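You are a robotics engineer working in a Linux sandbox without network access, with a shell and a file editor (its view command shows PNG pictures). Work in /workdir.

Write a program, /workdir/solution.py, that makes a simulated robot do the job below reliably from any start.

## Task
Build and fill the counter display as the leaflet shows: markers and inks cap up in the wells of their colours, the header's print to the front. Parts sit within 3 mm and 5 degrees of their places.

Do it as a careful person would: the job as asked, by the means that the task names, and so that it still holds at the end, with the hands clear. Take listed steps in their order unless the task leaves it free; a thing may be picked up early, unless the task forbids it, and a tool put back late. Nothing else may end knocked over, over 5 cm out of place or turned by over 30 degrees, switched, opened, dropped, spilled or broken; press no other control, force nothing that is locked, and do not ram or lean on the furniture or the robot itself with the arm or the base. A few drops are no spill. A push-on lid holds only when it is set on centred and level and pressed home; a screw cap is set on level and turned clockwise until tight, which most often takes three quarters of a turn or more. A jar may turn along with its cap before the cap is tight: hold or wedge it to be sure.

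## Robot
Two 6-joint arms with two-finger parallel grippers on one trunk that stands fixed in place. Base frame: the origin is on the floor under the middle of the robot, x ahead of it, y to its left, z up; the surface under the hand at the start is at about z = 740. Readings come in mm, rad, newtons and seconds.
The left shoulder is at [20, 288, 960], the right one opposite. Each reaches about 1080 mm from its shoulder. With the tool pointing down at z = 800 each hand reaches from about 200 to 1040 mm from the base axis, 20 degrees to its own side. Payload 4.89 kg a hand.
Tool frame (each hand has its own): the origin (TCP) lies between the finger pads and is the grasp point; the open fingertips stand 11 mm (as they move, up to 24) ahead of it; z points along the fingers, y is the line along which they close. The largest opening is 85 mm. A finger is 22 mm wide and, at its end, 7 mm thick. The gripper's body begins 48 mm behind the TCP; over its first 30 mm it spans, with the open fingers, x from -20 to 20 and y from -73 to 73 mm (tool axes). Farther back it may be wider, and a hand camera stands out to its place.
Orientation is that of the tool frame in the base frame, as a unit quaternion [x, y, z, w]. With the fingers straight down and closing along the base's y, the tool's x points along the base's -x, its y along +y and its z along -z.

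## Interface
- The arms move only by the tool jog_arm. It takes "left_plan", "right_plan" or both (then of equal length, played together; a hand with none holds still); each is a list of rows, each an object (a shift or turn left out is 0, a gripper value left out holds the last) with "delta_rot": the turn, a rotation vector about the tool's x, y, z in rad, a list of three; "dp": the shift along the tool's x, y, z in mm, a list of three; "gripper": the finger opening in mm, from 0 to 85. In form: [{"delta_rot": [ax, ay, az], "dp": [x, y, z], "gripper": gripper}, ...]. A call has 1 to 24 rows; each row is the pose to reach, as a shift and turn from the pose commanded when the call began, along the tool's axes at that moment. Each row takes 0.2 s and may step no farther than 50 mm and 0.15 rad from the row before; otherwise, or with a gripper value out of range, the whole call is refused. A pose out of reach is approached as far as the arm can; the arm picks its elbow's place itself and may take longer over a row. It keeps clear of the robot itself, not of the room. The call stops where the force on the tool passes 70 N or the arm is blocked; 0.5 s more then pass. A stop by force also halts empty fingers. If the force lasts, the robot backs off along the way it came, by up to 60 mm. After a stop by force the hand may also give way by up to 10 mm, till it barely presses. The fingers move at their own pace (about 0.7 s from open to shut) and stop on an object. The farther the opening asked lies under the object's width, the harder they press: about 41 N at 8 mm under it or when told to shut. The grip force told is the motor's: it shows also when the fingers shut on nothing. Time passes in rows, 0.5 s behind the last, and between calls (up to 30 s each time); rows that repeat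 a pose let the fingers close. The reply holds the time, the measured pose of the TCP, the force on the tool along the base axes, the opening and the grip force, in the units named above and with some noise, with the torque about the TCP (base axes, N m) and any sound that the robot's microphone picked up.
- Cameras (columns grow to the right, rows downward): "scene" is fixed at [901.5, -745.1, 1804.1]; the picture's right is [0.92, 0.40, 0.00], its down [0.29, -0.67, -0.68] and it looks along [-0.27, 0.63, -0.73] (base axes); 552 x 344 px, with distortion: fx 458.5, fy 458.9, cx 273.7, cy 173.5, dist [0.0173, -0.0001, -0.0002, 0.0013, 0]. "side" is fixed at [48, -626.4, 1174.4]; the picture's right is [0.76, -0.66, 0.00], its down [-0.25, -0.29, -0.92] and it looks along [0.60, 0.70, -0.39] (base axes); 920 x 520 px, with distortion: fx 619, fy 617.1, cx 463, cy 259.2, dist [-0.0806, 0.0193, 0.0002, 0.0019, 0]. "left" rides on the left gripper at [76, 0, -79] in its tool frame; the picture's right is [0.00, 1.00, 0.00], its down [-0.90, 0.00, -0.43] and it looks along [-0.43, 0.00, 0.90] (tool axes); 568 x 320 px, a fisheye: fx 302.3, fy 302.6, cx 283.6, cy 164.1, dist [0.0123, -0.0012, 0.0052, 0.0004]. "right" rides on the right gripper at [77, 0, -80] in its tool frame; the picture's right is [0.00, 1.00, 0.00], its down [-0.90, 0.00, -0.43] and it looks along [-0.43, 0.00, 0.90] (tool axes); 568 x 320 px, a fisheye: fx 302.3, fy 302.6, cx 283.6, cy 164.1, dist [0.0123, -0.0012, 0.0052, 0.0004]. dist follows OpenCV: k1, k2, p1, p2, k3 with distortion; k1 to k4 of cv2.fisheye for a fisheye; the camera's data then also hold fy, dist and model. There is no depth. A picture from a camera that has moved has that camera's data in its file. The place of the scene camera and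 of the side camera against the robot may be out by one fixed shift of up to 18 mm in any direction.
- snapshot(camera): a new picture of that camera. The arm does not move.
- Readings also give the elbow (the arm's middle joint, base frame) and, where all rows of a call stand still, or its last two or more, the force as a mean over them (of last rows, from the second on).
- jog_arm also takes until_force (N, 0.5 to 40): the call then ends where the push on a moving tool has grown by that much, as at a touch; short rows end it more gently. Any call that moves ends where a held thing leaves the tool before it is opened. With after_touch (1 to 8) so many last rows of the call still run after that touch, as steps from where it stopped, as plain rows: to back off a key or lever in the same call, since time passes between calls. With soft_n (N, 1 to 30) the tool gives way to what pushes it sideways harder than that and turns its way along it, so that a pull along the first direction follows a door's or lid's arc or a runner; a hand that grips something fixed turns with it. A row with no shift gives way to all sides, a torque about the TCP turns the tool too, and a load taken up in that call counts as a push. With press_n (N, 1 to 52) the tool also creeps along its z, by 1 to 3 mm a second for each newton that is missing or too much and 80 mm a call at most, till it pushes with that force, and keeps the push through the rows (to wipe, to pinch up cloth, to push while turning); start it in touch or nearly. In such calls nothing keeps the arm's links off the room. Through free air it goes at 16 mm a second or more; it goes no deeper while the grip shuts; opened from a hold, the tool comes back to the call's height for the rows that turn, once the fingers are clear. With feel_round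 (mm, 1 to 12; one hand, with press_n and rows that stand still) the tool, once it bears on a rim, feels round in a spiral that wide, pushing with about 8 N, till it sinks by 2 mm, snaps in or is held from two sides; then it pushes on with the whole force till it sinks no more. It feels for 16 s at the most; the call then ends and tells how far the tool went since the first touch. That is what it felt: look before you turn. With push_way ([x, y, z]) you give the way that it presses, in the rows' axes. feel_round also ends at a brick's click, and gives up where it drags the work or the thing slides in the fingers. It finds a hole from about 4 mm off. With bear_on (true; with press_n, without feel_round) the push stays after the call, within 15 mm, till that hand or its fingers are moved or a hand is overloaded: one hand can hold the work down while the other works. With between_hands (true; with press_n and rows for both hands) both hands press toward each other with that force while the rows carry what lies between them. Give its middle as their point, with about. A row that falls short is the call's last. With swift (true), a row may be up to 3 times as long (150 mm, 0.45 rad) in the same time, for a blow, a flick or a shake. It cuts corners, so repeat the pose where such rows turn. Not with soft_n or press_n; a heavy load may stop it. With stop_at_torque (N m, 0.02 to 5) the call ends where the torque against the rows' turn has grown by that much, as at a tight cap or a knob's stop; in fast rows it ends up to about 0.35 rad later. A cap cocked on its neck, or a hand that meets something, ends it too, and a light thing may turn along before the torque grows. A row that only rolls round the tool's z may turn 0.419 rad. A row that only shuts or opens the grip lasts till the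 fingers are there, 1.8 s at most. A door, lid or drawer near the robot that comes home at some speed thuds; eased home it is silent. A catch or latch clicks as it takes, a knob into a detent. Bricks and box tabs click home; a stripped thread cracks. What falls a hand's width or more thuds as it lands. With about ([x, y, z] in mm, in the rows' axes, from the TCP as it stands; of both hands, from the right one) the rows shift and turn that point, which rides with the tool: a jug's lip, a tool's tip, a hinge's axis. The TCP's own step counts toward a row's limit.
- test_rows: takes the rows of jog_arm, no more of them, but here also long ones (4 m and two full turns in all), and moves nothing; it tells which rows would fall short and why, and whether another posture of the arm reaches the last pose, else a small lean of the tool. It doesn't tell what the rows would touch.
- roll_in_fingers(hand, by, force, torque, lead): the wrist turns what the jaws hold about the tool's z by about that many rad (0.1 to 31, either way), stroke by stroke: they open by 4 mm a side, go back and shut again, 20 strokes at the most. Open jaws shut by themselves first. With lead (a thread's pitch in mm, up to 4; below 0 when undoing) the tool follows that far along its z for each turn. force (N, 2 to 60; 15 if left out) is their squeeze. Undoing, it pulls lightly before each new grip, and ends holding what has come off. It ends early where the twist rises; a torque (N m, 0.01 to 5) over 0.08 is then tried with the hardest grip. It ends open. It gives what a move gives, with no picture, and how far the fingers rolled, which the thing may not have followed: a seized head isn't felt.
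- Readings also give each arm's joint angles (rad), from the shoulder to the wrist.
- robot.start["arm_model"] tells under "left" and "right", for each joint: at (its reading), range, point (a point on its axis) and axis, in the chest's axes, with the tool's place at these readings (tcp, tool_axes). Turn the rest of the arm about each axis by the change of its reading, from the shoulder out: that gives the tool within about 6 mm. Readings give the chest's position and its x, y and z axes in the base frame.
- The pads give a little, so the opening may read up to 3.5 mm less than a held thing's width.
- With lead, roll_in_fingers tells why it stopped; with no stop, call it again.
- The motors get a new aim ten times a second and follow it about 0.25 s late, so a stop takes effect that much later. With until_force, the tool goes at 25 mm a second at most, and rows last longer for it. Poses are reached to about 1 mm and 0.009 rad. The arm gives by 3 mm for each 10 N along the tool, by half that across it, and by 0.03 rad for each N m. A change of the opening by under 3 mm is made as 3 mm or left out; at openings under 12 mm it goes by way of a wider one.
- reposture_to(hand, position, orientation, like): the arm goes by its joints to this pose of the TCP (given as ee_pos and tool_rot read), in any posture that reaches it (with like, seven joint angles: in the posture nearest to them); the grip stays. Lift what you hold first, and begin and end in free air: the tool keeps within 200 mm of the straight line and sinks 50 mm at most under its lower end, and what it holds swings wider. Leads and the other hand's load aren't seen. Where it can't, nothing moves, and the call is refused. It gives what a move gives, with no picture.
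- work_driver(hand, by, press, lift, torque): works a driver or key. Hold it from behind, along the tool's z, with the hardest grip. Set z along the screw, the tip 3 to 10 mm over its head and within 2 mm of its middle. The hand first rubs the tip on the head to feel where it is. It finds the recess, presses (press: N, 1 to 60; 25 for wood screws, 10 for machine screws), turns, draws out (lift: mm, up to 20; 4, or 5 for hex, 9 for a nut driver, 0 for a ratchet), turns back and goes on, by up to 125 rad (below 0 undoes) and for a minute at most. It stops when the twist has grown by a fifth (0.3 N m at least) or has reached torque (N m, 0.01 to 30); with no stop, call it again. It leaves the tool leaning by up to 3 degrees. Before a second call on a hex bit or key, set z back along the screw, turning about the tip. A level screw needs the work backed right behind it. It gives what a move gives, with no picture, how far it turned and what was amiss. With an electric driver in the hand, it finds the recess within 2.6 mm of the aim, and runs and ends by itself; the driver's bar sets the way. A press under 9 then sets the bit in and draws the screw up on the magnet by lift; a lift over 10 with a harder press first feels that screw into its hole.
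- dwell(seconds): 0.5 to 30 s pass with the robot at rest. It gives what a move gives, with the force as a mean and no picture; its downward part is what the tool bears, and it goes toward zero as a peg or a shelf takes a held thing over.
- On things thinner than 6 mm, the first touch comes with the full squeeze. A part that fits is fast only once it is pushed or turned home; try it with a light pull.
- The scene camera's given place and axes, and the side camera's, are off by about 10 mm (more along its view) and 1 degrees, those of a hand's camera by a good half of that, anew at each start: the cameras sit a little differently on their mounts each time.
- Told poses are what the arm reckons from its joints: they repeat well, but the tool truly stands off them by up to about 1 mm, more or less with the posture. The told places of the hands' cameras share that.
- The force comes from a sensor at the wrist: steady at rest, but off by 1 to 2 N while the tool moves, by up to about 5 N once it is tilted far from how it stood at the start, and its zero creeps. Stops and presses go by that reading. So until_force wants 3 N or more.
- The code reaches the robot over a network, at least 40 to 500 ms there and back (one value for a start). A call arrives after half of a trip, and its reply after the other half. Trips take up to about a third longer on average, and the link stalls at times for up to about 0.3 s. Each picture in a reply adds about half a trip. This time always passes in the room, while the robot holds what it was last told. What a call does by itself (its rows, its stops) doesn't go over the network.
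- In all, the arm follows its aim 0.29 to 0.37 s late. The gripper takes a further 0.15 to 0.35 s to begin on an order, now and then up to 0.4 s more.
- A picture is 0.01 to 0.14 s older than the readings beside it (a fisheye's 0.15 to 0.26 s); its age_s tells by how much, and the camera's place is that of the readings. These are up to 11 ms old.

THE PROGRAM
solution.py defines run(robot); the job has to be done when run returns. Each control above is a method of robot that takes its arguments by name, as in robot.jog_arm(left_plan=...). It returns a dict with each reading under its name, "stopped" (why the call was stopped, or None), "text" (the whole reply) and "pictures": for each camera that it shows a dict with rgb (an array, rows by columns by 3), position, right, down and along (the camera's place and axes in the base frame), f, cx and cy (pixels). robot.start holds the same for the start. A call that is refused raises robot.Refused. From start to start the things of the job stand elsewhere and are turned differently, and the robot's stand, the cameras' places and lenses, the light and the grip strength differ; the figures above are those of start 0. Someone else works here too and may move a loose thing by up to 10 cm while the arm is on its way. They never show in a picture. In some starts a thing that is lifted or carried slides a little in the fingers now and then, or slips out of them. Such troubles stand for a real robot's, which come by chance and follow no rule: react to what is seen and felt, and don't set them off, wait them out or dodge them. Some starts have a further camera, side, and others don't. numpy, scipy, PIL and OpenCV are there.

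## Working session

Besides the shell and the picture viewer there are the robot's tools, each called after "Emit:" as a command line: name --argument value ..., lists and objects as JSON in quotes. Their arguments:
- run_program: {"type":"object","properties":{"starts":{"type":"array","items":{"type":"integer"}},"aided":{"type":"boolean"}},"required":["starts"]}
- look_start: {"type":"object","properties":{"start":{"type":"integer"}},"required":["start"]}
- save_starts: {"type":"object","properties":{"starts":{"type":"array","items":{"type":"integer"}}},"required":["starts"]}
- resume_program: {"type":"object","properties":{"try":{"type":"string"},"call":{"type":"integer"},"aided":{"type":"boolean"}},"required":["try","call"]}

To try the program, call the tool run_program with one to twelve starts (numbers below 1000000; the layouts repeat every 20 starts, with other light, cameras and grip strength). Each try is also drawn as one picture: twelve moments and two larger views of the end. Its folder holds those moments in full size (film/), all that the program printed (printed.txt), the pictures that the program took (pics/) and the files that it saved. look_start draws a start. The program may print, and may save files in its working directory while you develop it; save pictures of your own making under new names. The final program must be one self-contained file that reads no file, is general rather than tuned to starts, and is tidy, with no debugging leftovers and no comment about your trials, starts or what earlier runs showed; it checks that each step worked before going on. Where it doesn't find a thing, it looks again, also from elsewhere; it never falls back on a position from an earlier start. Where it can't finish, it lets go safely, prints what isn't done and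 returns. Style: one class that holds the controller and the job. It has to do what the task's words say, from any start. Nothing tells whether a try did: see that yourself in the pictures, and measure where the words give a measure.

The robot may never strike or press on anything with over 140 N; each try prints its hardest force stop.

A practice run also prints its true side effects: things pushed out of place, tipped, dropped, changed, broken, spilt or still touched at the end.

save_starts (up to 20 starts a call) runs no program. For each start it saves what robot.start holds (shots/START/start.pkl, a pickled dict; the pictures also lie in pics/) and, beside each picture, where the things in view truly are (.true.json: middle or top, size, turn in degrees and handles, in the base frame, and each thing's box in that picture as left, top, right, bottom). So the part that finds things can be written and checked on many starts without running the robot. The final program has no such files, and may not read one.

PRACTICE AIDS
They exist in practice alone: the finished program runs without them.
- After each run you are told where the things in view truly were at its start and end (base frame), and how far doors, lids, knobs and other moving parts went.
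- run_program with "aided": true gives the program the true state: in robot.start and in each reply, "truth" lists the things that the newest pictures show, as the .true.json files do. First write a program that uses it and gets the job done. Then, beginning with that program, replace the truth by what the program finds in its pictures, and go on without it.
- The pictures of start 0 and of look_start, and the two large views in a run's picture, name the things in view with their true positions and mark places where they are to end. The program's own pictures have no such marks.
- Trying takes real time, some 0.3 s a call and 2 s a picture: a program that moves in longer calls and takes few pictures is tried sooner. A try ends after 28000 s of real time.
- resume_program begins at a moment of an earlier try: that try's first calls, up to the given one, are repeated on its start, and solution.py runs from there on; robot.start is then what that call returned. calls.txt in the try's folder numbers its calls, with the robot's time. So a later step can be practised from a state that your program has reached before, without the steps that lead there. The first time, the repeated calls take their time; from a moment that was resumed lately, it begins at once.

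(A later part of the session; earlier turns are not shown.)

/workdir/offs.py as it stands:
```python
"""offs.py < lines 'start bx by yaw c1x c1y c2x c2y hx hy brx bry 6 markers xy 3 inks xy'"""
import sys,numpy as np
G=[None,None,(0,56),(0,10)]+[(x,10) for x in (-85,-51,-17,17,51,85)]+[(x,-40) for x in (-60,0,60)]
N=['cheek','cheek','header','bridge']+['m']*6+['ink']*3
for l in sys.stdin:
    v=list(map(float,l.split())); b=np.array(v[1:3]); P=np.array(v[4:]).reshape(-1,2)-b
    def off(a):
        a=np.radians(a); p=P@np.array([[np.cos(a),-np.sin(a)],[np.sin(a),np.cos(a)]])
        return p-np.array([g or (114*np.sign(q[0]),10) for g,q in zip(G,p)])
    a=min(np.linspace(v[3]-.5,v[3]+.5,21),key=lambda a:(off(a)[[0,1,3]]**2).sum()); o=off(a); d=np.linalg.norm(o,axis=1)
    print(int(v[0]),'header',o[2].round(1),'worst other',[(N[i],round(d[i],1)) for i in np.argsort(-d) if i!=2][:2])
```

Emit:
run_program --starts '[4010,4011,4012,4013,4014,4015,4016,4017,4018,4023]'

```text
start 4010: the program ran to its end; ended at 1069 s after 647 calls; force stops 0; side effects: none; picture: runs/040_start4010/film.png
truly, at the start (base frame, mm): white display base middle [500.0, 26.0, 752.0], turned -23.0 degrees; teal side cheek middle [570.0, 345.0, 783.0], turned -90.0 degrees; teal side cheek middle [570.0, 255.0, 783.0], turned -90.0 degrees; printed header board middle [618.0, 300.0, 844.0], turned -90.0 degrees; teal marker bridge middle [430.0, 305.0, 759.0], turned -90.0 degrees; black refill marker middle [613.0, -290.0, 811.0], turned -90.0 degrees; blue refill marker middle [558.0, -345.0, 811.0], turned -90.0 degrees; green refill marker middle [558.0, -235.0, 811.0], turned -90.0 degrees; orange refill marker middle [613.0, -345.0, 811.0], turned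 -90.0 degrees; red refill marker middle [613.0, -235.0, 811.0], turned -90.0 degrees; purple refill marker middle [558.0, -290.0, 811.0], turned -90.0 degrees; black ink refill middle [443.0, -357.0, 777.0], turned -97.0 degrees; blue ink refill middle [458.0, -238.0, 777.0], turned -97.0 degrees; red ink refill middle [451.0, -297.0, 777.0], turned -97.0 degrees; ink bottle tray middle [451.0, -297.0, 746.0], turned -97.0 degrees; leaflet middle [802.0, -91.0, 873.0], turned -94.0 degrees
truly, at the end (base frame, mm): white display base middle [500.0, 26.0, 752.0], turned -23.0 degrees; teal side cheek middle [399.0, 81.0, 785.0], turned -113.0 degrees; teal side cheek middle [609.0, -9.0, 785.0], turned -113.0 degrees; printed header board middle [522.0, 77.0, 846.0], turned -23.0 degrees; teal marker bridge middle [504.0, 35.0, 815.0], turned 157.0 degrees; black refill marker middle [426.0, 68.0, 813.0], turned 6.0 degrees; blue refill marker middle [456.0, 55.0, 813.0], turned -53.0 degrees; green refill marker middle [488.0, 42.0, 813.0], turned -144.0 degrees; orange refill marker middle [519.0, 29.0, 813.0], turned -98.0 degrees; red refill marker middle [551.0, 14.0, 813.0], turned -98.0 degrees; purple refill marker middle [582.0, 2.0, 813.0], turned -111.0 degrees; black ink refill middle [430.0, 13.0, 779.0], turned -30.0 degrees; blue ink refill middle [485.0, -11.0, 779.0], turned -20.0 degrees; red ink refill middle [540.0, -34.0, 779.0], turned -30.0 degrees; ink bottle tray middle [451.0, -297.0, 746.0], turned -97.0 degrees
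bridge: it slipped out of the fingers
The display is built and filled.

start 4011: the program ran to its end; ended at 861 s after 608 calls; force stops 0; side effects: none; picture: runs/040_start4011/film.png
truly, at the start (base frame, mm): white display base middle [589.0, 18.0, 752.0], turned -86.0 degrees; teal side cheek middle [620.0, 345.0, 783.0], turned -90.0 degrees; teal side cheek middle [620.0, 255.0, 783.0], turned -90.0 degrees; printed header board middle [668.0, 300.0, 844.0], turned -90.0 degrees; teal marker bridge middle [480.0, 305.0, 759.0], turned -90.0 degrees; black refill marker middle [663.0, -290.0, 811.0], turned -90.0 degrees; blue refill marker middle [608.0, -345.0, 811.0], turned -90.0 degrees; green refill marker middle [608.0, -235.0, 811.0], turned -90.0 degrees; orange refill marker middle [663.0, -345.0, 811.0], turned -90.0 degrees; red refill marker middle [663.0, -235.0, 811.0], turned -90.0 degrees; purple refill marker middle [608.0, -290.0, 811.0], turned -90.0 degrees; black ink refill middle [481.0, -310.0, 777.0], turned -80.0 degrees; blue ink refill middle [461.0, -192.0, 777.0], turned -80.0 degrees; red ink refill middle [471.0, -251.0, 777.0], turned -80.0 degrees; ink bottle tray middle [471.0, -251.0, 746.0], turned -80.0 degrees; leaflet middle [851.0, 57.0, 873.0], turned -78.0 degrees
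truly, at the end (base frame, mm): white display base middle [589.0, 18.0, 752.0], turned -86.0 degrees; teal side cheek middle [592.0, 132.0, 785.0], turned -176.0 degrees; teal side cheek middle [606.0, -95.0, 785.0], turned -176.0 degrees; printed header board middle [644.0, 21.0, 846.0], turned -86.0 degrees; teal marker bridge middle [599.0, 18.0, 815.0], turned 94.0 degrees; black refill marker middle [593.0, 104.0, 813.0], turned -101.0 degrees; blue refill marker middle [595.0, 70.0, 813.0], turned 34.0 degrees; green refill marker middle [597.0, 35.0, 813.0], turned -56.0 degrees; orange refill marker middle [600.0, 1.0, 813.0], turned -11.0 degrees; red refill marker middle [603.0, -32.0, 813.0], turned -11.0 degrees; purple refill marker middle [605.0, -67.0, 813.0], turned -12.0 degrees; black ink refill middle [545.0, 75.0, 779.0], turned -92.0 degrees; blue ink refill middle [549.0, 15.0, 779.0], turned -82.0 degrees; red ink refill middle [554.0, -45.0, 779.0], turned -82.0 degrees; ink bottle tray middle [471.0, -251.0, 746.0], turned -80.0 degrees
The display is built and filled.

start 4012: the program ran to its end; ended at 902 s after 599 calls; force stops 0; side effects: none; picture: runs/040_start4012/film.png
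truly, at the start (base frame, mm): white display base middle [483.0, 57.0, 752.0], turned -48.0 degrees; teal side cheek middle [570.0, 395.0, 783.0], turned -90.0 degrees; teal side cheek middle [570.0, 305.0, 783.0], turned -90.0 degrees; printed header board middle [618.0, 350.0, 844.0], turned -90.0 degrees; teal marker bridge middle [430.0, 355.0, 759.0], turned -90.0 degrees; black refill marker middle [613.0, -240.0, 811.0], turned -90.0 degrees; blue refill marker middle [558.0, -295.0, 811.0], turned -90.0 degrees; green refill marker middle [558.0, -185.0, 811.0], turned -90.0 degrees; orange refill marker middle [613.0, -295.0, 811.0], turned -90.0 degrees; red refill marker middle [613.0, -185.0, 811.0], turned -90.0 degrees; purple refill marker middle [558.0, -240.0, 811.0], turned -90.0 degrees; black ink refill middle [445.0, -274.0, 777.0], turned -97.0 degrees; blue ink refill middle [460.0, -155.0, 777.0], turned -97.0 degrees; red ink refill middle [453.0, -214.0, 777.0], turned -97.0 degrees; ink bottle tray middle [453.0, -214.0, 746.0], turned -97.0 degrees; leaflet middle [795.0, 29.0, 873.0], turned -88.0 degrees
truly, at the end (base frame, mm): white display base middle [483.0, 56.0, 752.0], turned -49.0 degrees; teal side cheek middle [566.0, -22.0, 785.0], turned -139.0 degrees; teal side cheek middle [415.0, 148.0, 785.0], turned -139.0 degrees; printed header board middle [526.0, 94.0, 846.0], turned -49.0 degrees; teal marker bridge middle [491.0, 63.0, 815.0], turned 132.0 degrees; black refill marker middle [434.0, 125.0, 813.0], turned -93.0 degrees; blue refill marker middle [457.0, 102.0, 813.0], turned -79.0 degrees; green refill marker middle [479.0, 76.0, 813.0], turned -169.0 degrees; orange refill marker middle [501.0, 51.0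, 813.0], turned -124.0 degrees; red refill marker middle [524.0, 25.0, 813.0], turned -139.0 degrees; purple refill marker middle [547.0, 1.0, 813.0], turned -123.0 degrees; black ink refill middle [413.0, 76.0, 779.0], turned -58.0 degrees; blue ink refill middle [453.0, 31.0, 779.0], turned -96.0 degrees; red ink refill middle [493.0, -15.0, 779.0], turned -64.0 degrees; ink bottle tray middle [453.0, -214.0, 746.0], turned -97.0 degrees
The display is built and filled.

start 4013: the program ran to its end; ended at 859 s after 620 calls; force stops 0; side effects: none; picture: runs/040_start4013/film.png
truly, at the start (base frame, mm): white display base middle [528.0, -33.0, 752.0], turned -5.0 degrees; teal side cheek middle [620.0, 395.0, 783.0], turned -90.0 degrees; teal side cheek middle [620.0, 305.0, 783.0], turned -90.0 degrees; printed header board middle [668.0, 350.0, 844.0], turned -90.0 degrees; teal marker bridge middle [480.0, 355.0, 759.0], turned -90.0 degrees; black refill marker middle [663.0, -240.0, 811.0], turned -90.0 degrees; blue refill marker middle [608.0, -295.0, 811.0], turned -90.0 degrees; green refill marker middle [608.0, -185.0, 811.0], turned -90.0 degrees; orange refill marker middle [663.0, -295.0, 811.0], turned -90.0 degrees; red refill marker middle [663.0, -185.0, 811.0], turned -90.0 degrees; purple refill marker middle [608.0, -240.0, 811.0], turned -90.0 degrees; black ink refill middle [527.0, -328.0, 777.0], turned -75.0 degrees; blue ink refill middle [495.0, -212.0, 777.0], turned -75.0 degrees; red ink refill middle [511.0, -270.0, 777.0], turned -75.0 degrees; ink bottle tray middle [511.0, -270.0, 746.0], turned -75.0 degrees; leaflet middle [806.0, 137.0, 873.0], turned -87.0 degrees
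truly, at the end (base frame, mm): white display base middle [529.0, -33.0, 752.0], turned -5.0 degrees; teal side cheek middle [416.0, -13.0, 785.0], turned -95.0 degrees; teal side cheek middle [643.0, -33.0, 785.0], turned -95.0 degrees; printed header board middle [534.0, 21.0, 846.0], turned -5.0 degrees; teal marker bridge middle [529.0, -24.0, 815.0], turned 175.0 degrees; black refill marker middle [445.0, -16.0, 813.0], turned -96.0 degrees; blue refill marker middle [478.0, -19.0, 813.0], turned -36.0 degrees; green refill marker middle [511.0, -22.0, 813.0], turned -125.0 degrees; orange refill marker middle [547.0, -25.0, 813.0], turned -80.0 degrees; red refill marker middle [579.0, -27.0, 813.0], turned -95.0 degrees; purple refill marker middle [613.0, -31.0, 813.0], turned -80.0 degrees; black ink refill middle [465.0, -66.0, 779.0], turned 39.0 degrees; blue ink refill middle [525.0, -72.0, 779.0], turned 1.0 degrees; red ink refill middle [585.0, -77.0, 779.0], turned 6.0 degrees; ink bottle tray middle [511.0, -270.0, 746.0], turned -75.0 degrees
The display is built and filled.

start 4014: the program ran to its end; ended at 910 s after 669 calls; force stops 0; side effects: none; picture: runs/040_start4014/film.png
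truly, at the start (base frame, mm): white display base middle [555.0, -39.0, 752.0], turned 126.0 degrees; teal side cheek middle [570.0, 295.0, 783.0], turned -90.0 degrees; teal side cheek middle [570.0, 205.0, 783.0], turned -90.0 degrees; printed header board middle [618.0, 250.0, 844.0], turned -90.0 degrees; teal marker bridge middle [430.0, 255.0, 759.0], turned -90.0 degrees; black refill marker middle [612.0, -340.0, 811.0], turned -90.0 degrees; blue refill marker middle [557.0, -395.0, 811.0], turned -90.0 degrees; green refill marker middle [557.0, -285.0, 811.0], turned -90.0 degrees; orange refill marker middle [612.0, -395.0, 811.0], turned -90.0 degrees; red refill marker middle [612.0, -285.0, 811.0], turned -90.0 degrees; purple refill marker middle [557.0, -340.0, 811.0], turned -90.0 degrees; black ink refill middle [364.0, -385.0, 777.0], turned -91.0 degrees; blue ink refill middle [366.0, -265.0, 777.0], turned -91.0 degrees; red ink refill middle [365.0, -325.0, 777.0], turned -91.0 degrees; ink bottle tray middle [365.0, -325.0, 746.0], turned -91.0 degrees; leaflet middle [855.0, -61.0, 873.0], turned -94.0 degrees
truly, at the end (base frame, mm): white display base middle [555.0, -40.0, 752.0], turned 126.0 degrees; teal side cheek middle [615.0, -138.0, 785.0], turned -144.0 degrees; teal side cheek middle [480.0, 46.0, 785.0], turned -144.0 degrees; printed header board middle [511.0, -72.0, 846.0], turned 126.0 degrees; teal marker bridge middle [547.0, -45.0, 815.0], turned -54.0 degrees; black refill marker middle [596.0, -114.0, 813.0], turned -34.0 degrees; blue refill marker middle [577.0, -87.0, 813.0], turned -84.0 degrees; green refill marker middle [557.0, -59.0, 813.0], turned -84.0 degrees; orange refill marker middle [537.0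, -31.0, 813.0], turned -114.0 degrees; red refill marker middle [516.0, -4.0, 813.0], turned -130.0 degrees; purple refill marker middle [497.0, 23.0, 813.0], turned -129.0 degrees; black ink refill middle [623.0, -65.0, 779.0], turned 175.0 degrees; blue ink refill middle [587.0, -16.0, 779.0], turned 136.0 degrees; red ink refill middle [553.0, 32.0, 779.0], turned 155.0 degrees; ink bottle tray middle [365.0, -325.0, 746.0], turned -91.0 degrees
The display is built and filled.

start 4015: the program ran to its end; ended at 914 s after 611 calls; force stops 0; side effects: none; picture: runs/040_start4015/film.png
truly, at the start (base frame, mm): white display base middle [500.0, 47.0, 752.0], turned 45.0 degrees; teal side cheek middle [570.0, 395.0, 783.0], turned -90.0 degrees; teal side cheek middle [570.0, 305.0, 783.0], turned -90.0 degrees; printed header board middle [618.0, 350.0, 844.0], turned -90.0 degrees; teal marker bridge middle [430.0, 355.0, 759.0], turned -90.0 degrees; black refill marker middle [613.0, -240.0, 811.0], turned -90.0 degrees; blue refill marker middle [558.0, -295.0, 811.0], turned -90.0 degrees; green refill marker middle [558.0, -185.0, 811.0], turned -90.0 degrees; orange refill marker middle [613.0, -295.0, 811.0], turned -90.0 degrees; red refill marker middle [613.0, -185.0, 811.0], turned -90.0 degrees; purple refill marker middle [558.0, -240.0, 811.0], turned -90.0 degrees; black ink refill middle [386.0, -315.0, 777.0], turned -112.0 degrees; blue ink refill middle [431.0, -204.0, 777.0], turned -112.0 degrees; red ink refill middle [409.0, -260.0, 777.0], turned -112.0 degrees; leaflet middle [804.0, 68.0, 873.0], turned -102.0 degrees; ink bottle tray middle [409.0, -260.0, 746.0], turned -112.0 degrees
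truly, at the end (base frame, mm): white display base middle [500.0, 47.0, 752.0], turned 45.0 degrees; teal side cheek middle [572.0, 135.0, 785.0], turned -44.0 degrees; teal side cheek middle [413.0, -28.0, 785.0], turned -44.0 degrees; printed header board middle [461.0, 86.0, 846.0], turned 45.0 degrees; teal marker bridge middle [493.0, 54.0, 815.0], turned -134.0 degrees; black refill marker middle [432.0, -6.0, 813.0], turned -104.0 degrees; blue refill marker middle [457.0, 16.0, 813.0], turned -7.0 degrees; green refill marker middle [480.0, 42.0, 813.0], turned -98.0 degrees; orange refill marker middle [504.0, 65.0, 813.0], turned -59.0 degrees; red refill marker middle [529.0, 89.0, 813.0], turned -74.0 degrees; purple refill marker middle [552.0, 114.0, 813.0], turned -59.0 degrees; black ink refill middle [487.0, -24.0, 779.0], turned 31.0 degrees; blue ink refill middle [529.0, 18.0, 779.0], turned -1.0 degrees; red ink refill middle [570.0, 61.0, 779.0], turned 18.0 degrees; ink bottle tray middle [409.0, -259.0, 746.0], turned -112.0 degrees
The display is built and filled.

start 4016: the program ran to its end; ended at 1236 s after 636 calls; force stops 0; side effects: none; picture: runs/040_start4016/film.png
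truly, at the start (base frame, mm): white display base middle [544.0, 8.0, 752.0], turned 75.0 degrees; teal side cheek middle [520.0, 345.0, 783.0], turned -90.0 degrees; teal side cheek middle [520.0, 255.0, 783.0], turned -90.0 degrees; printed header board middle [568.0, 300.0, 844.0], turned -90.0 degrees; teal marker bridge middle [380.0, 305.0, 759.0], turned -90.0 degrees; black refill marker middle [562.0, -290.0, 811.0], turned -90.0 degrees; blue refill marker middle [507.0, -345.0, 811.0], turned -90.0 degrees; green refill marker middle [507.0, -235.0, 811.0], turned -90.0 degrees; orange refill marker middle [562.0, -345.0, 811.0], turned -90.0 degrees; red refill marker middle [562.0, -235.0, 811.0], turned -90.0 degrees; purple refill marker middle [507.0, -290.0, 811.0], turned -90.0 degrees; black ink refill middle [356.0, -344.0, 777.0], turned -120.0 degrees; blue ink refill middle [416.0, -240.0, 777.0], turned -120.0 degrees; red ink refill middle [386.0, -292.0, 777.0], turned -120.0 degrees; leaflet middle [779.0, -42.0, 873.0], turned -94.0 degrees; ink bottle tray middle [386.0, -292.0, 746.0], turned -120.0 degrees
truly, at the end (base frame, mm): white display base middle [544.0, 8.0, 752.0], turned 75.0 degrees; teal side cheek middle [563.0, 120.0, 785.0], turned -15.0 degrees; teal side cheek middle [505.0, -100.0, 785.0], turned 165.0 degrees; printed header board middle [491.0, 22.0, 846.0], turned 75.0 degrees; teal marker bridge middle [534.0, 10.0, 815.0], turned 75.0 degrees; black refill marker middle [512.0, -73.0, 813.0], turned -15.0 degrees; blue refill marker middle [520.0, -40.0, 813.0], turned 0.0 degrees; green refill marker middle [530.0, -7.0, 813.0], turned -75.0 degrees; orange refill marker middle [539.0, 26.0, 813.0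], turned -31.0 degrees; red refill marker middle [547.0, 58.0, 813.0], turned -29.0 degrees; purple refill marker middle [554.0, 93.0, 813.0], turned -30.0 degrees; black ink refill middle [568.0, -60.0, 779.0], turned 121.0 degrees; blue ink refill middle [583.0, -3.0, 779.0], turned 31.0 degrees; red ink refill middle [598.0, 55.0, 779.0], turned 45.0 degrees; ink bottle tray middle [386.0, -292.0, 746.0], turned -120.0 degrees
The display is built and filled.

start 4017: the program ran to its end; ended at 855 s after 599 calls; force stops 0; side effects: none; picture: runs/040_start4017/film.png
truly, at the start (base frame, mm): white display base middle [572.0, 41.0, 752.0], turned 115.0 degrees; teal side cheek middle [570.0, 395.0, 783.0], turned -90.0 degrees; teal side cheek middle [570.0, 305.0, 783.0], turned -90.0 degrees; printed header board middle [618.0, 350.0, 844.0], turned -90.0 degrees; teal marker bridge middle [430.0, 355.0, 759.0], turned -90.0 degrees; black refill marker middle [613.0, -240.0, 811.0], turned -90.0 degrees; blue refill marker middle [558.0, -295.0, 811.0], turned -90.0 degrees; green refill marker middle [558.0, -185.0, 811.0], turned -90.0 degrees; orange refill marker middle [613.0, -295.0, 811.0], turned -90.0 degrees; red refill marker middle [613.0, -185.0, 811.0], turned -90.0 degrees; purple refill marker middle [558.0, -240.0, 811.0], turned -90.0 degrees; black ink refill middle [448.0, -309.0, 777.0], turned -88.0 degrees; blue ink refill middle [444.0, -189.0, 777.0], turned -88.0 degrees; red ink refill middle [446.0, -249.0, 777.0], turned -88.0 degrees; leaflet middle [829.0, -33.0, 873.0], turned -94.0 degrees; ink bottle tray middle [446.0, -249.0, 746.0], turned -88.0 degrees
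truly, at the end (base frame, mm): white display base middle [572.0, 41.0, 752.0], turned 115.0 degrees; teal side cheek middle [515.0, 140.0, 785.0], turned -155.0 degrees; teal side cheek middle [611.0, -67.0, 785.0], turned -155.0 degrees; printed header board middle [521.0, 16.0, 846.0], turned 115.0 degrees; teal marker bridge middle [562.0, 36.0, 815.0], turned 115.0 degrees; black refill marker middle [598.0, -41.0, 813.0], turned -110.0 degrees; blue refill marker middle [584.0, -9.0, 813.0], turned 55.0 degrees; green refill marker middle [570.0, 21.0, 813.0], turned -35.0 degrees; orange refill marker middle [555.0, 52.0, 813.0], turned 10.0 degrees; red refill marker middle [540.0, 83.0, 813.0], turned -5.0 degrees; purple refill marker middle [527.0, 114.0, 813.0], turned 10.0 degrees; black ink refill middle [633.0, 3.0, 779.0], turned 97.0 degrees; blue ink refill middle [608.0, 57.0, 779.0], turned 106.0 degrees; red ink refill middle [582.0, 111.0, 779.0], turned 106.0 degrees; ink bottle tray middle [446.0, -249.0, 746.0], turned -88.0 degrees
The display is built and filled.

start 4018: the program ran to its end; ended at 942 s after 657 calls; force stops 0; side effects: none; picture: runs/040_start4018/film.png
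truly, at the start (base frame, mm): white display base middle [452.0, 64.0, 752.0], turned -18.0 degrees; teal side cheek middle [470.0, 395.0, 783.0], turned -90.0 degrees; teal side cheek middle [470.0, 305.0, 783.0], turned -90.0 degrees; printed header board middle [518.0, 350.0, 844.0], turned -90.0 degrees; teal marker bridge middle [330.0, 355.0, 759.0], turned -90.0 degrees; black refill marker middle [512.0, -240.0, 811.0], turned -90.0 degrees; blue refill marker middle [457.0, -295.0, 811.0], turned -90.0 degrees; green refill marker middle [457.0, -185.0, 811.0], turned -90.0 degrees; orange refill marker middle [512.0, -295.0, 811.0], turned -90.0 degrees; red refill marker middle [512.0, -185.0, 811.0], turned -90.0 degrees; purple refill marker middle [457.0, -240.0, 811.0], turned -90.0 degrees; black ink refill middle [375.0, -221.0, 777.0], turned -64.0 degrees; blue ink refill middle [322.0, -113.0, 777.0], turned -64.0 degrees; red ink refill middle [348.0, -167.0, 777.0], turned -64.0 degrees; leaflet middle [732.0, -7.0, 873.0], turned -92.0 degrees; ink bottle tray middle [348.0, -167.0, 746.0], turned -64.0 degrees
truly, at the end (base frame, mm): white display base middle [452.0, 64.0, 752.0], turned -18.0 degrees; teal side cheek middle [563.0, 39.0, 785.0], turned -108.0 degrees; teal side cheek middle [347.0, 108.0, 785.0], turned -108.0 degrees; printed header board middle [468.0, 116.0, 846.0], turned -18.0 degrees; teal marker bridge middle [455.0, 74.0, 815.0], turned 162.0 degrees; black refill marker middle [373.0, 99.0, 813.0], turned -93.0 degrees; blue refill marker middle [406.0, 89.0, 813.0], turned -45.0 degrees; green refill marker middle [438.0, 79.0, 813.0], turned -138.0 degrees; orange refill marker middle [471.0, 68.0, 813.0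], turned -86.0 degrees; red refill marker middle [504.0, 58.0, 813.0], turned -107.0 degrees; purple refill marker middle [536.0, 47.0, 813.0], turned -93.0 degrees; black ink refill middle [383.0, 44.0, 779.0], turned -22.0 degrees; blue ink refill middle [439.0, 26.0, 779.0], turned -12.0 degrees; red ink refill middle [497.0, 7.0, 779.0], turned -12.0 degrees; ink bottle tray middle [348.0, -167.0, 746.0], turned -64.0 degrees
The display is built and filled.

start 4023: the program ran to its end; ended at 1008 s after 614 calls; force stops 0; side effects: none; picture: runs/040_start4023/film.png
truly, at the start (base frame, mm): white display base middle [588.0, -49.0, 752.0], turned -167.0 degrees; teal side cheek middle [670.0, 245.0, 783.0], turned -90.0 degrees; teal side cheek middle [670.0, 155.0, 783.0], turned -90.0 degrees; printed header board middle [718.0, 200.0, 844.0], turned -90.0 degrees; teal marker bridge middle [530.0, 205.0, 759.0], turned -90.0 degrees; black refill marker middle [713.0, -390.0, 811.0], turned -90.0 degrees; blue refill marker middle [658.0, -445.0, 811.0], turned -90.0 degrees; green refill marker middle [658.0, -335.0, 811.0], turned -90.0 degrees; orange refill marker middle [713.0, -445.0, 811.0], turned -90.0 degrees; red refill marker middle [713.0, -335.0, 811.0], turned -90.0 degrees; purple refill marker middle [658.0, -390.0, 811.0], turned -90.0 degrees; black ink refill middle [578.0, -380.0, 777.0], turned -53.0 degrees; blue ink refill middle [506.0, -284.0, 777.0], turned -53.0 degrees; red ink refill middle [542.0, -332.0, 777.0], turned -53.0 degrees; ink bottle tray middle [542.0, -332.0, 746.0], turned -53.0 degrees
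truly, at the end (base frame, mm): white display base middle [588.0, -49.0, 752.0], turned -167.0 degrees; teal side cheek middle [701.0, -34.0, 785.0], turned -78.0 degrees; teal side cheek middle [479.0, -84.0, 785.0], turned -77.0 degrees; printed header board middle [600.0, -103.0, 846.0], turned -167.0 degrees; teal marker bridge middle [590.0, -59.0, 815.0], turned 13.0 degrees; black refill marker middle [672.0, -41.0, 813.0], turned -27.0 degrees; blue refill marker middle [639.0, -48.0, 813.0], turned -17.0 degrees; green refill marker middle [607.0, -55.0, 813.0], turned -18.0 degrees; orange refill marker middle [574.0, -63.0, 813.0], turned -47.0 degrees; red refill marker middle [539.0, -70.0, 813.0], turned -62.0 degrees; purple refill marker middle [507.0, -77.0, 813.0], turned -47.0 degrees; black ink refill middle [638.0, 4.0, 779.0], turned -120.0 degrees; blue ink refill middle [579.0, -10.0, 779.0], turned -130.0 degrees; red ink refill middle [520.0, -23.0, 779.0], turned -126.0 degrees; ink bottle tray middle [542.0, -332.0, 746.0], turned -53.0 degrees
The display is built and filled.
```

```bash
cd /workdir && python offs.py <<'E'
4010 500 26 -23 399 81 609 -9 522 77 504 35 426 68 456 55 488 42 519 29 551 14 582 2 430 13 485 -11 540 -34
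4011 589 18 -86 592 132 606 -95 644 21 599 18 593 104 595 70 597 35 600 1 603 -32 605 -67 545 75 549 15 554 -45
4012 483 56 -49 566 -22 415 148 526 94 491 63 434 125 457 102 479 76 501 51 524 25 547 1 413 76 453 31 493 -15
4013 529 -33 -5 416 -13 643 -33 534 21 529 -24 445 -16 478 -19 511 -22 547 -25 579 -27 613 -31 465 -66 525 -72 585 -77
4014 555 -40 126 615 -138 480 46 511 -72 547 -45 596 -114 577 -87 557 -59 537 -31 516 -4 497 23 623 -65 587 -16 553 32
4015 500 47 45 572 135 413 -28 461 86 493 54 432 -6 457 16 480 42 504 65 529 89 552 114 487 -24 529 18 570 61
4016 544 8 75 563 120 505 -100 491 22 534 10 512 -73 520 -40 530 -7 539 26 547 58 554 93 568 -60 583 -3 598 55
4017 572 41 115 515 140 611 -67 521 16 562 36 598 -41 584 -9 570 21 555 52 540 83 527 114 633 3 608 57 582 111
4018 452 64 -18 563 39 347 108 468 116 455 74 373 99 406 89 438 79 471 68 504 58 536 47 383 44 439 26 497 7
4023 588 -49 -167 701 -34 479 -84 600 -103 590 -59 672 -41 639 -48 607 -55 574 -63 539 -70 507 -77 638 4 579 -10 520 -23
E
md5sum solution.py runs/040_start4010/solution.py; cp -r src src_bak_040
```

```text
4010 header [ 0.1 -0.5] worst other [('m', np.float64(1.1)), ('m', np.float64(1.1))]
4011 header [ 0.4 -0.9] worst other [('ink', np.float64(1.4)), ('m', np.float64(1.1))]
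4012 header [0.  1.4] worst other [('m', np.float64(2.0)), ('ink', np.float64(1.6))]
4013 header [ 0.3 -1.8] worst other [('m', np.float64(2.0)), ('ink', np.float64(1.8))]
4014 header [ 0.2 -1.6] worst other [('m', np.float64(1.3)), ('ink', np.float64(1.2))]
4015 header [ 0.5 -0.8] worst other [('m', np.float64(1.6)), ('m', np.float64(1.4))]
4016 header [ 0.  -1.2] worst other [('m', np.float64(2.0)), ('m', np.float64(1.9))]
4017 header [-1.2  0.8] worst other [('ink', np.float64(1.6)), ('m', np.float64(1.5))]
4018 header [-0.6 -1.6] worst other [('m', np.float64(1.1)), ('m', np.float64(0.9))]
4023 header [ 0.2 -0.7] worst other [('m', np.float64(1.5)), ('m', np.float64(1.4))]
f501346874bab93ace23bcd133bfc3df  solution.py
f501346874bab93ace23bcd133bfc3df  runs/040_start4010/solution.py
```

View /workdir/runs/040_start4010/film.png

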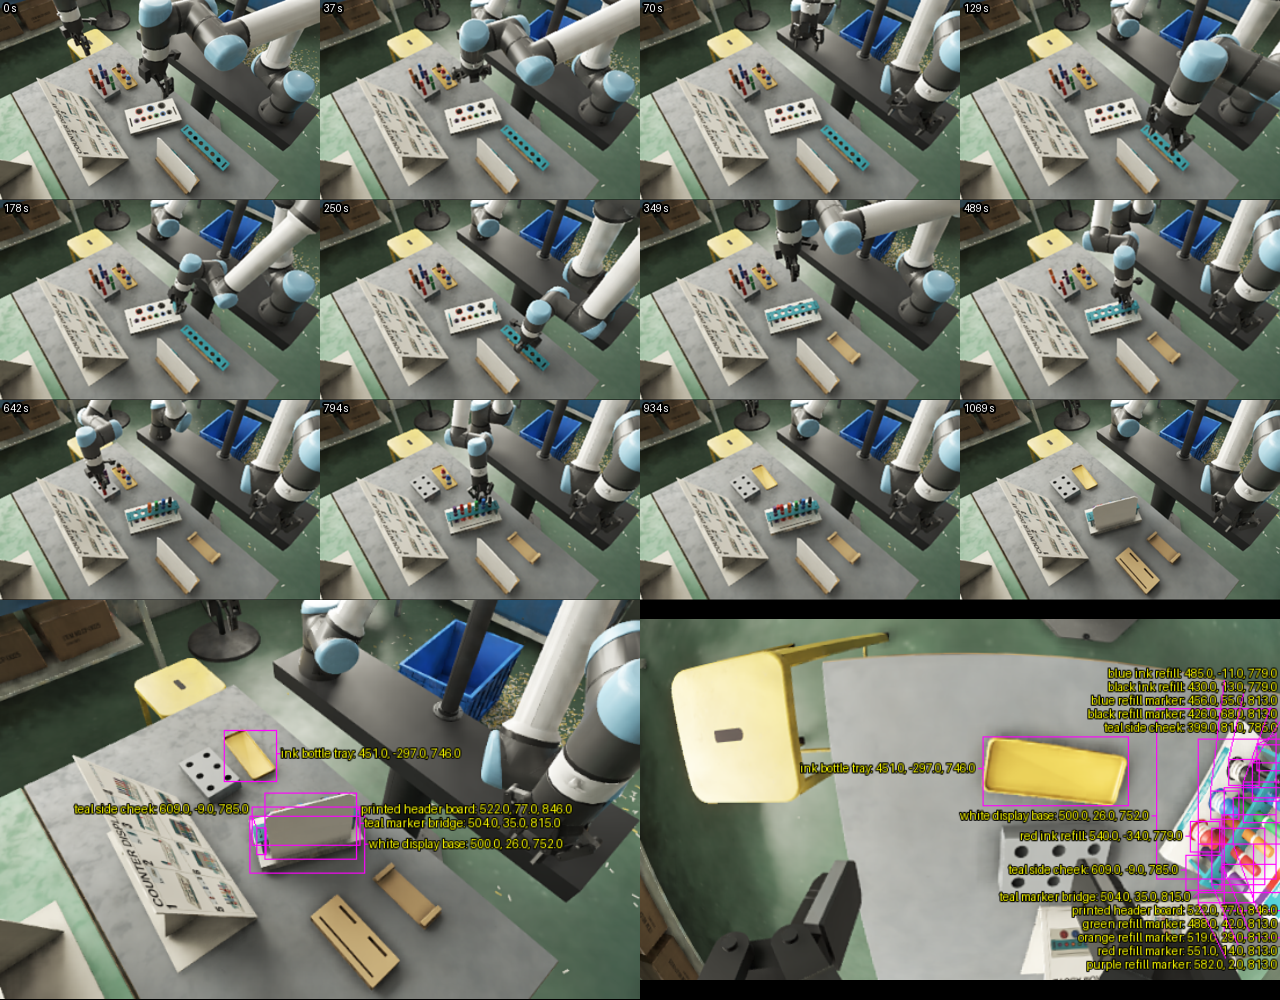

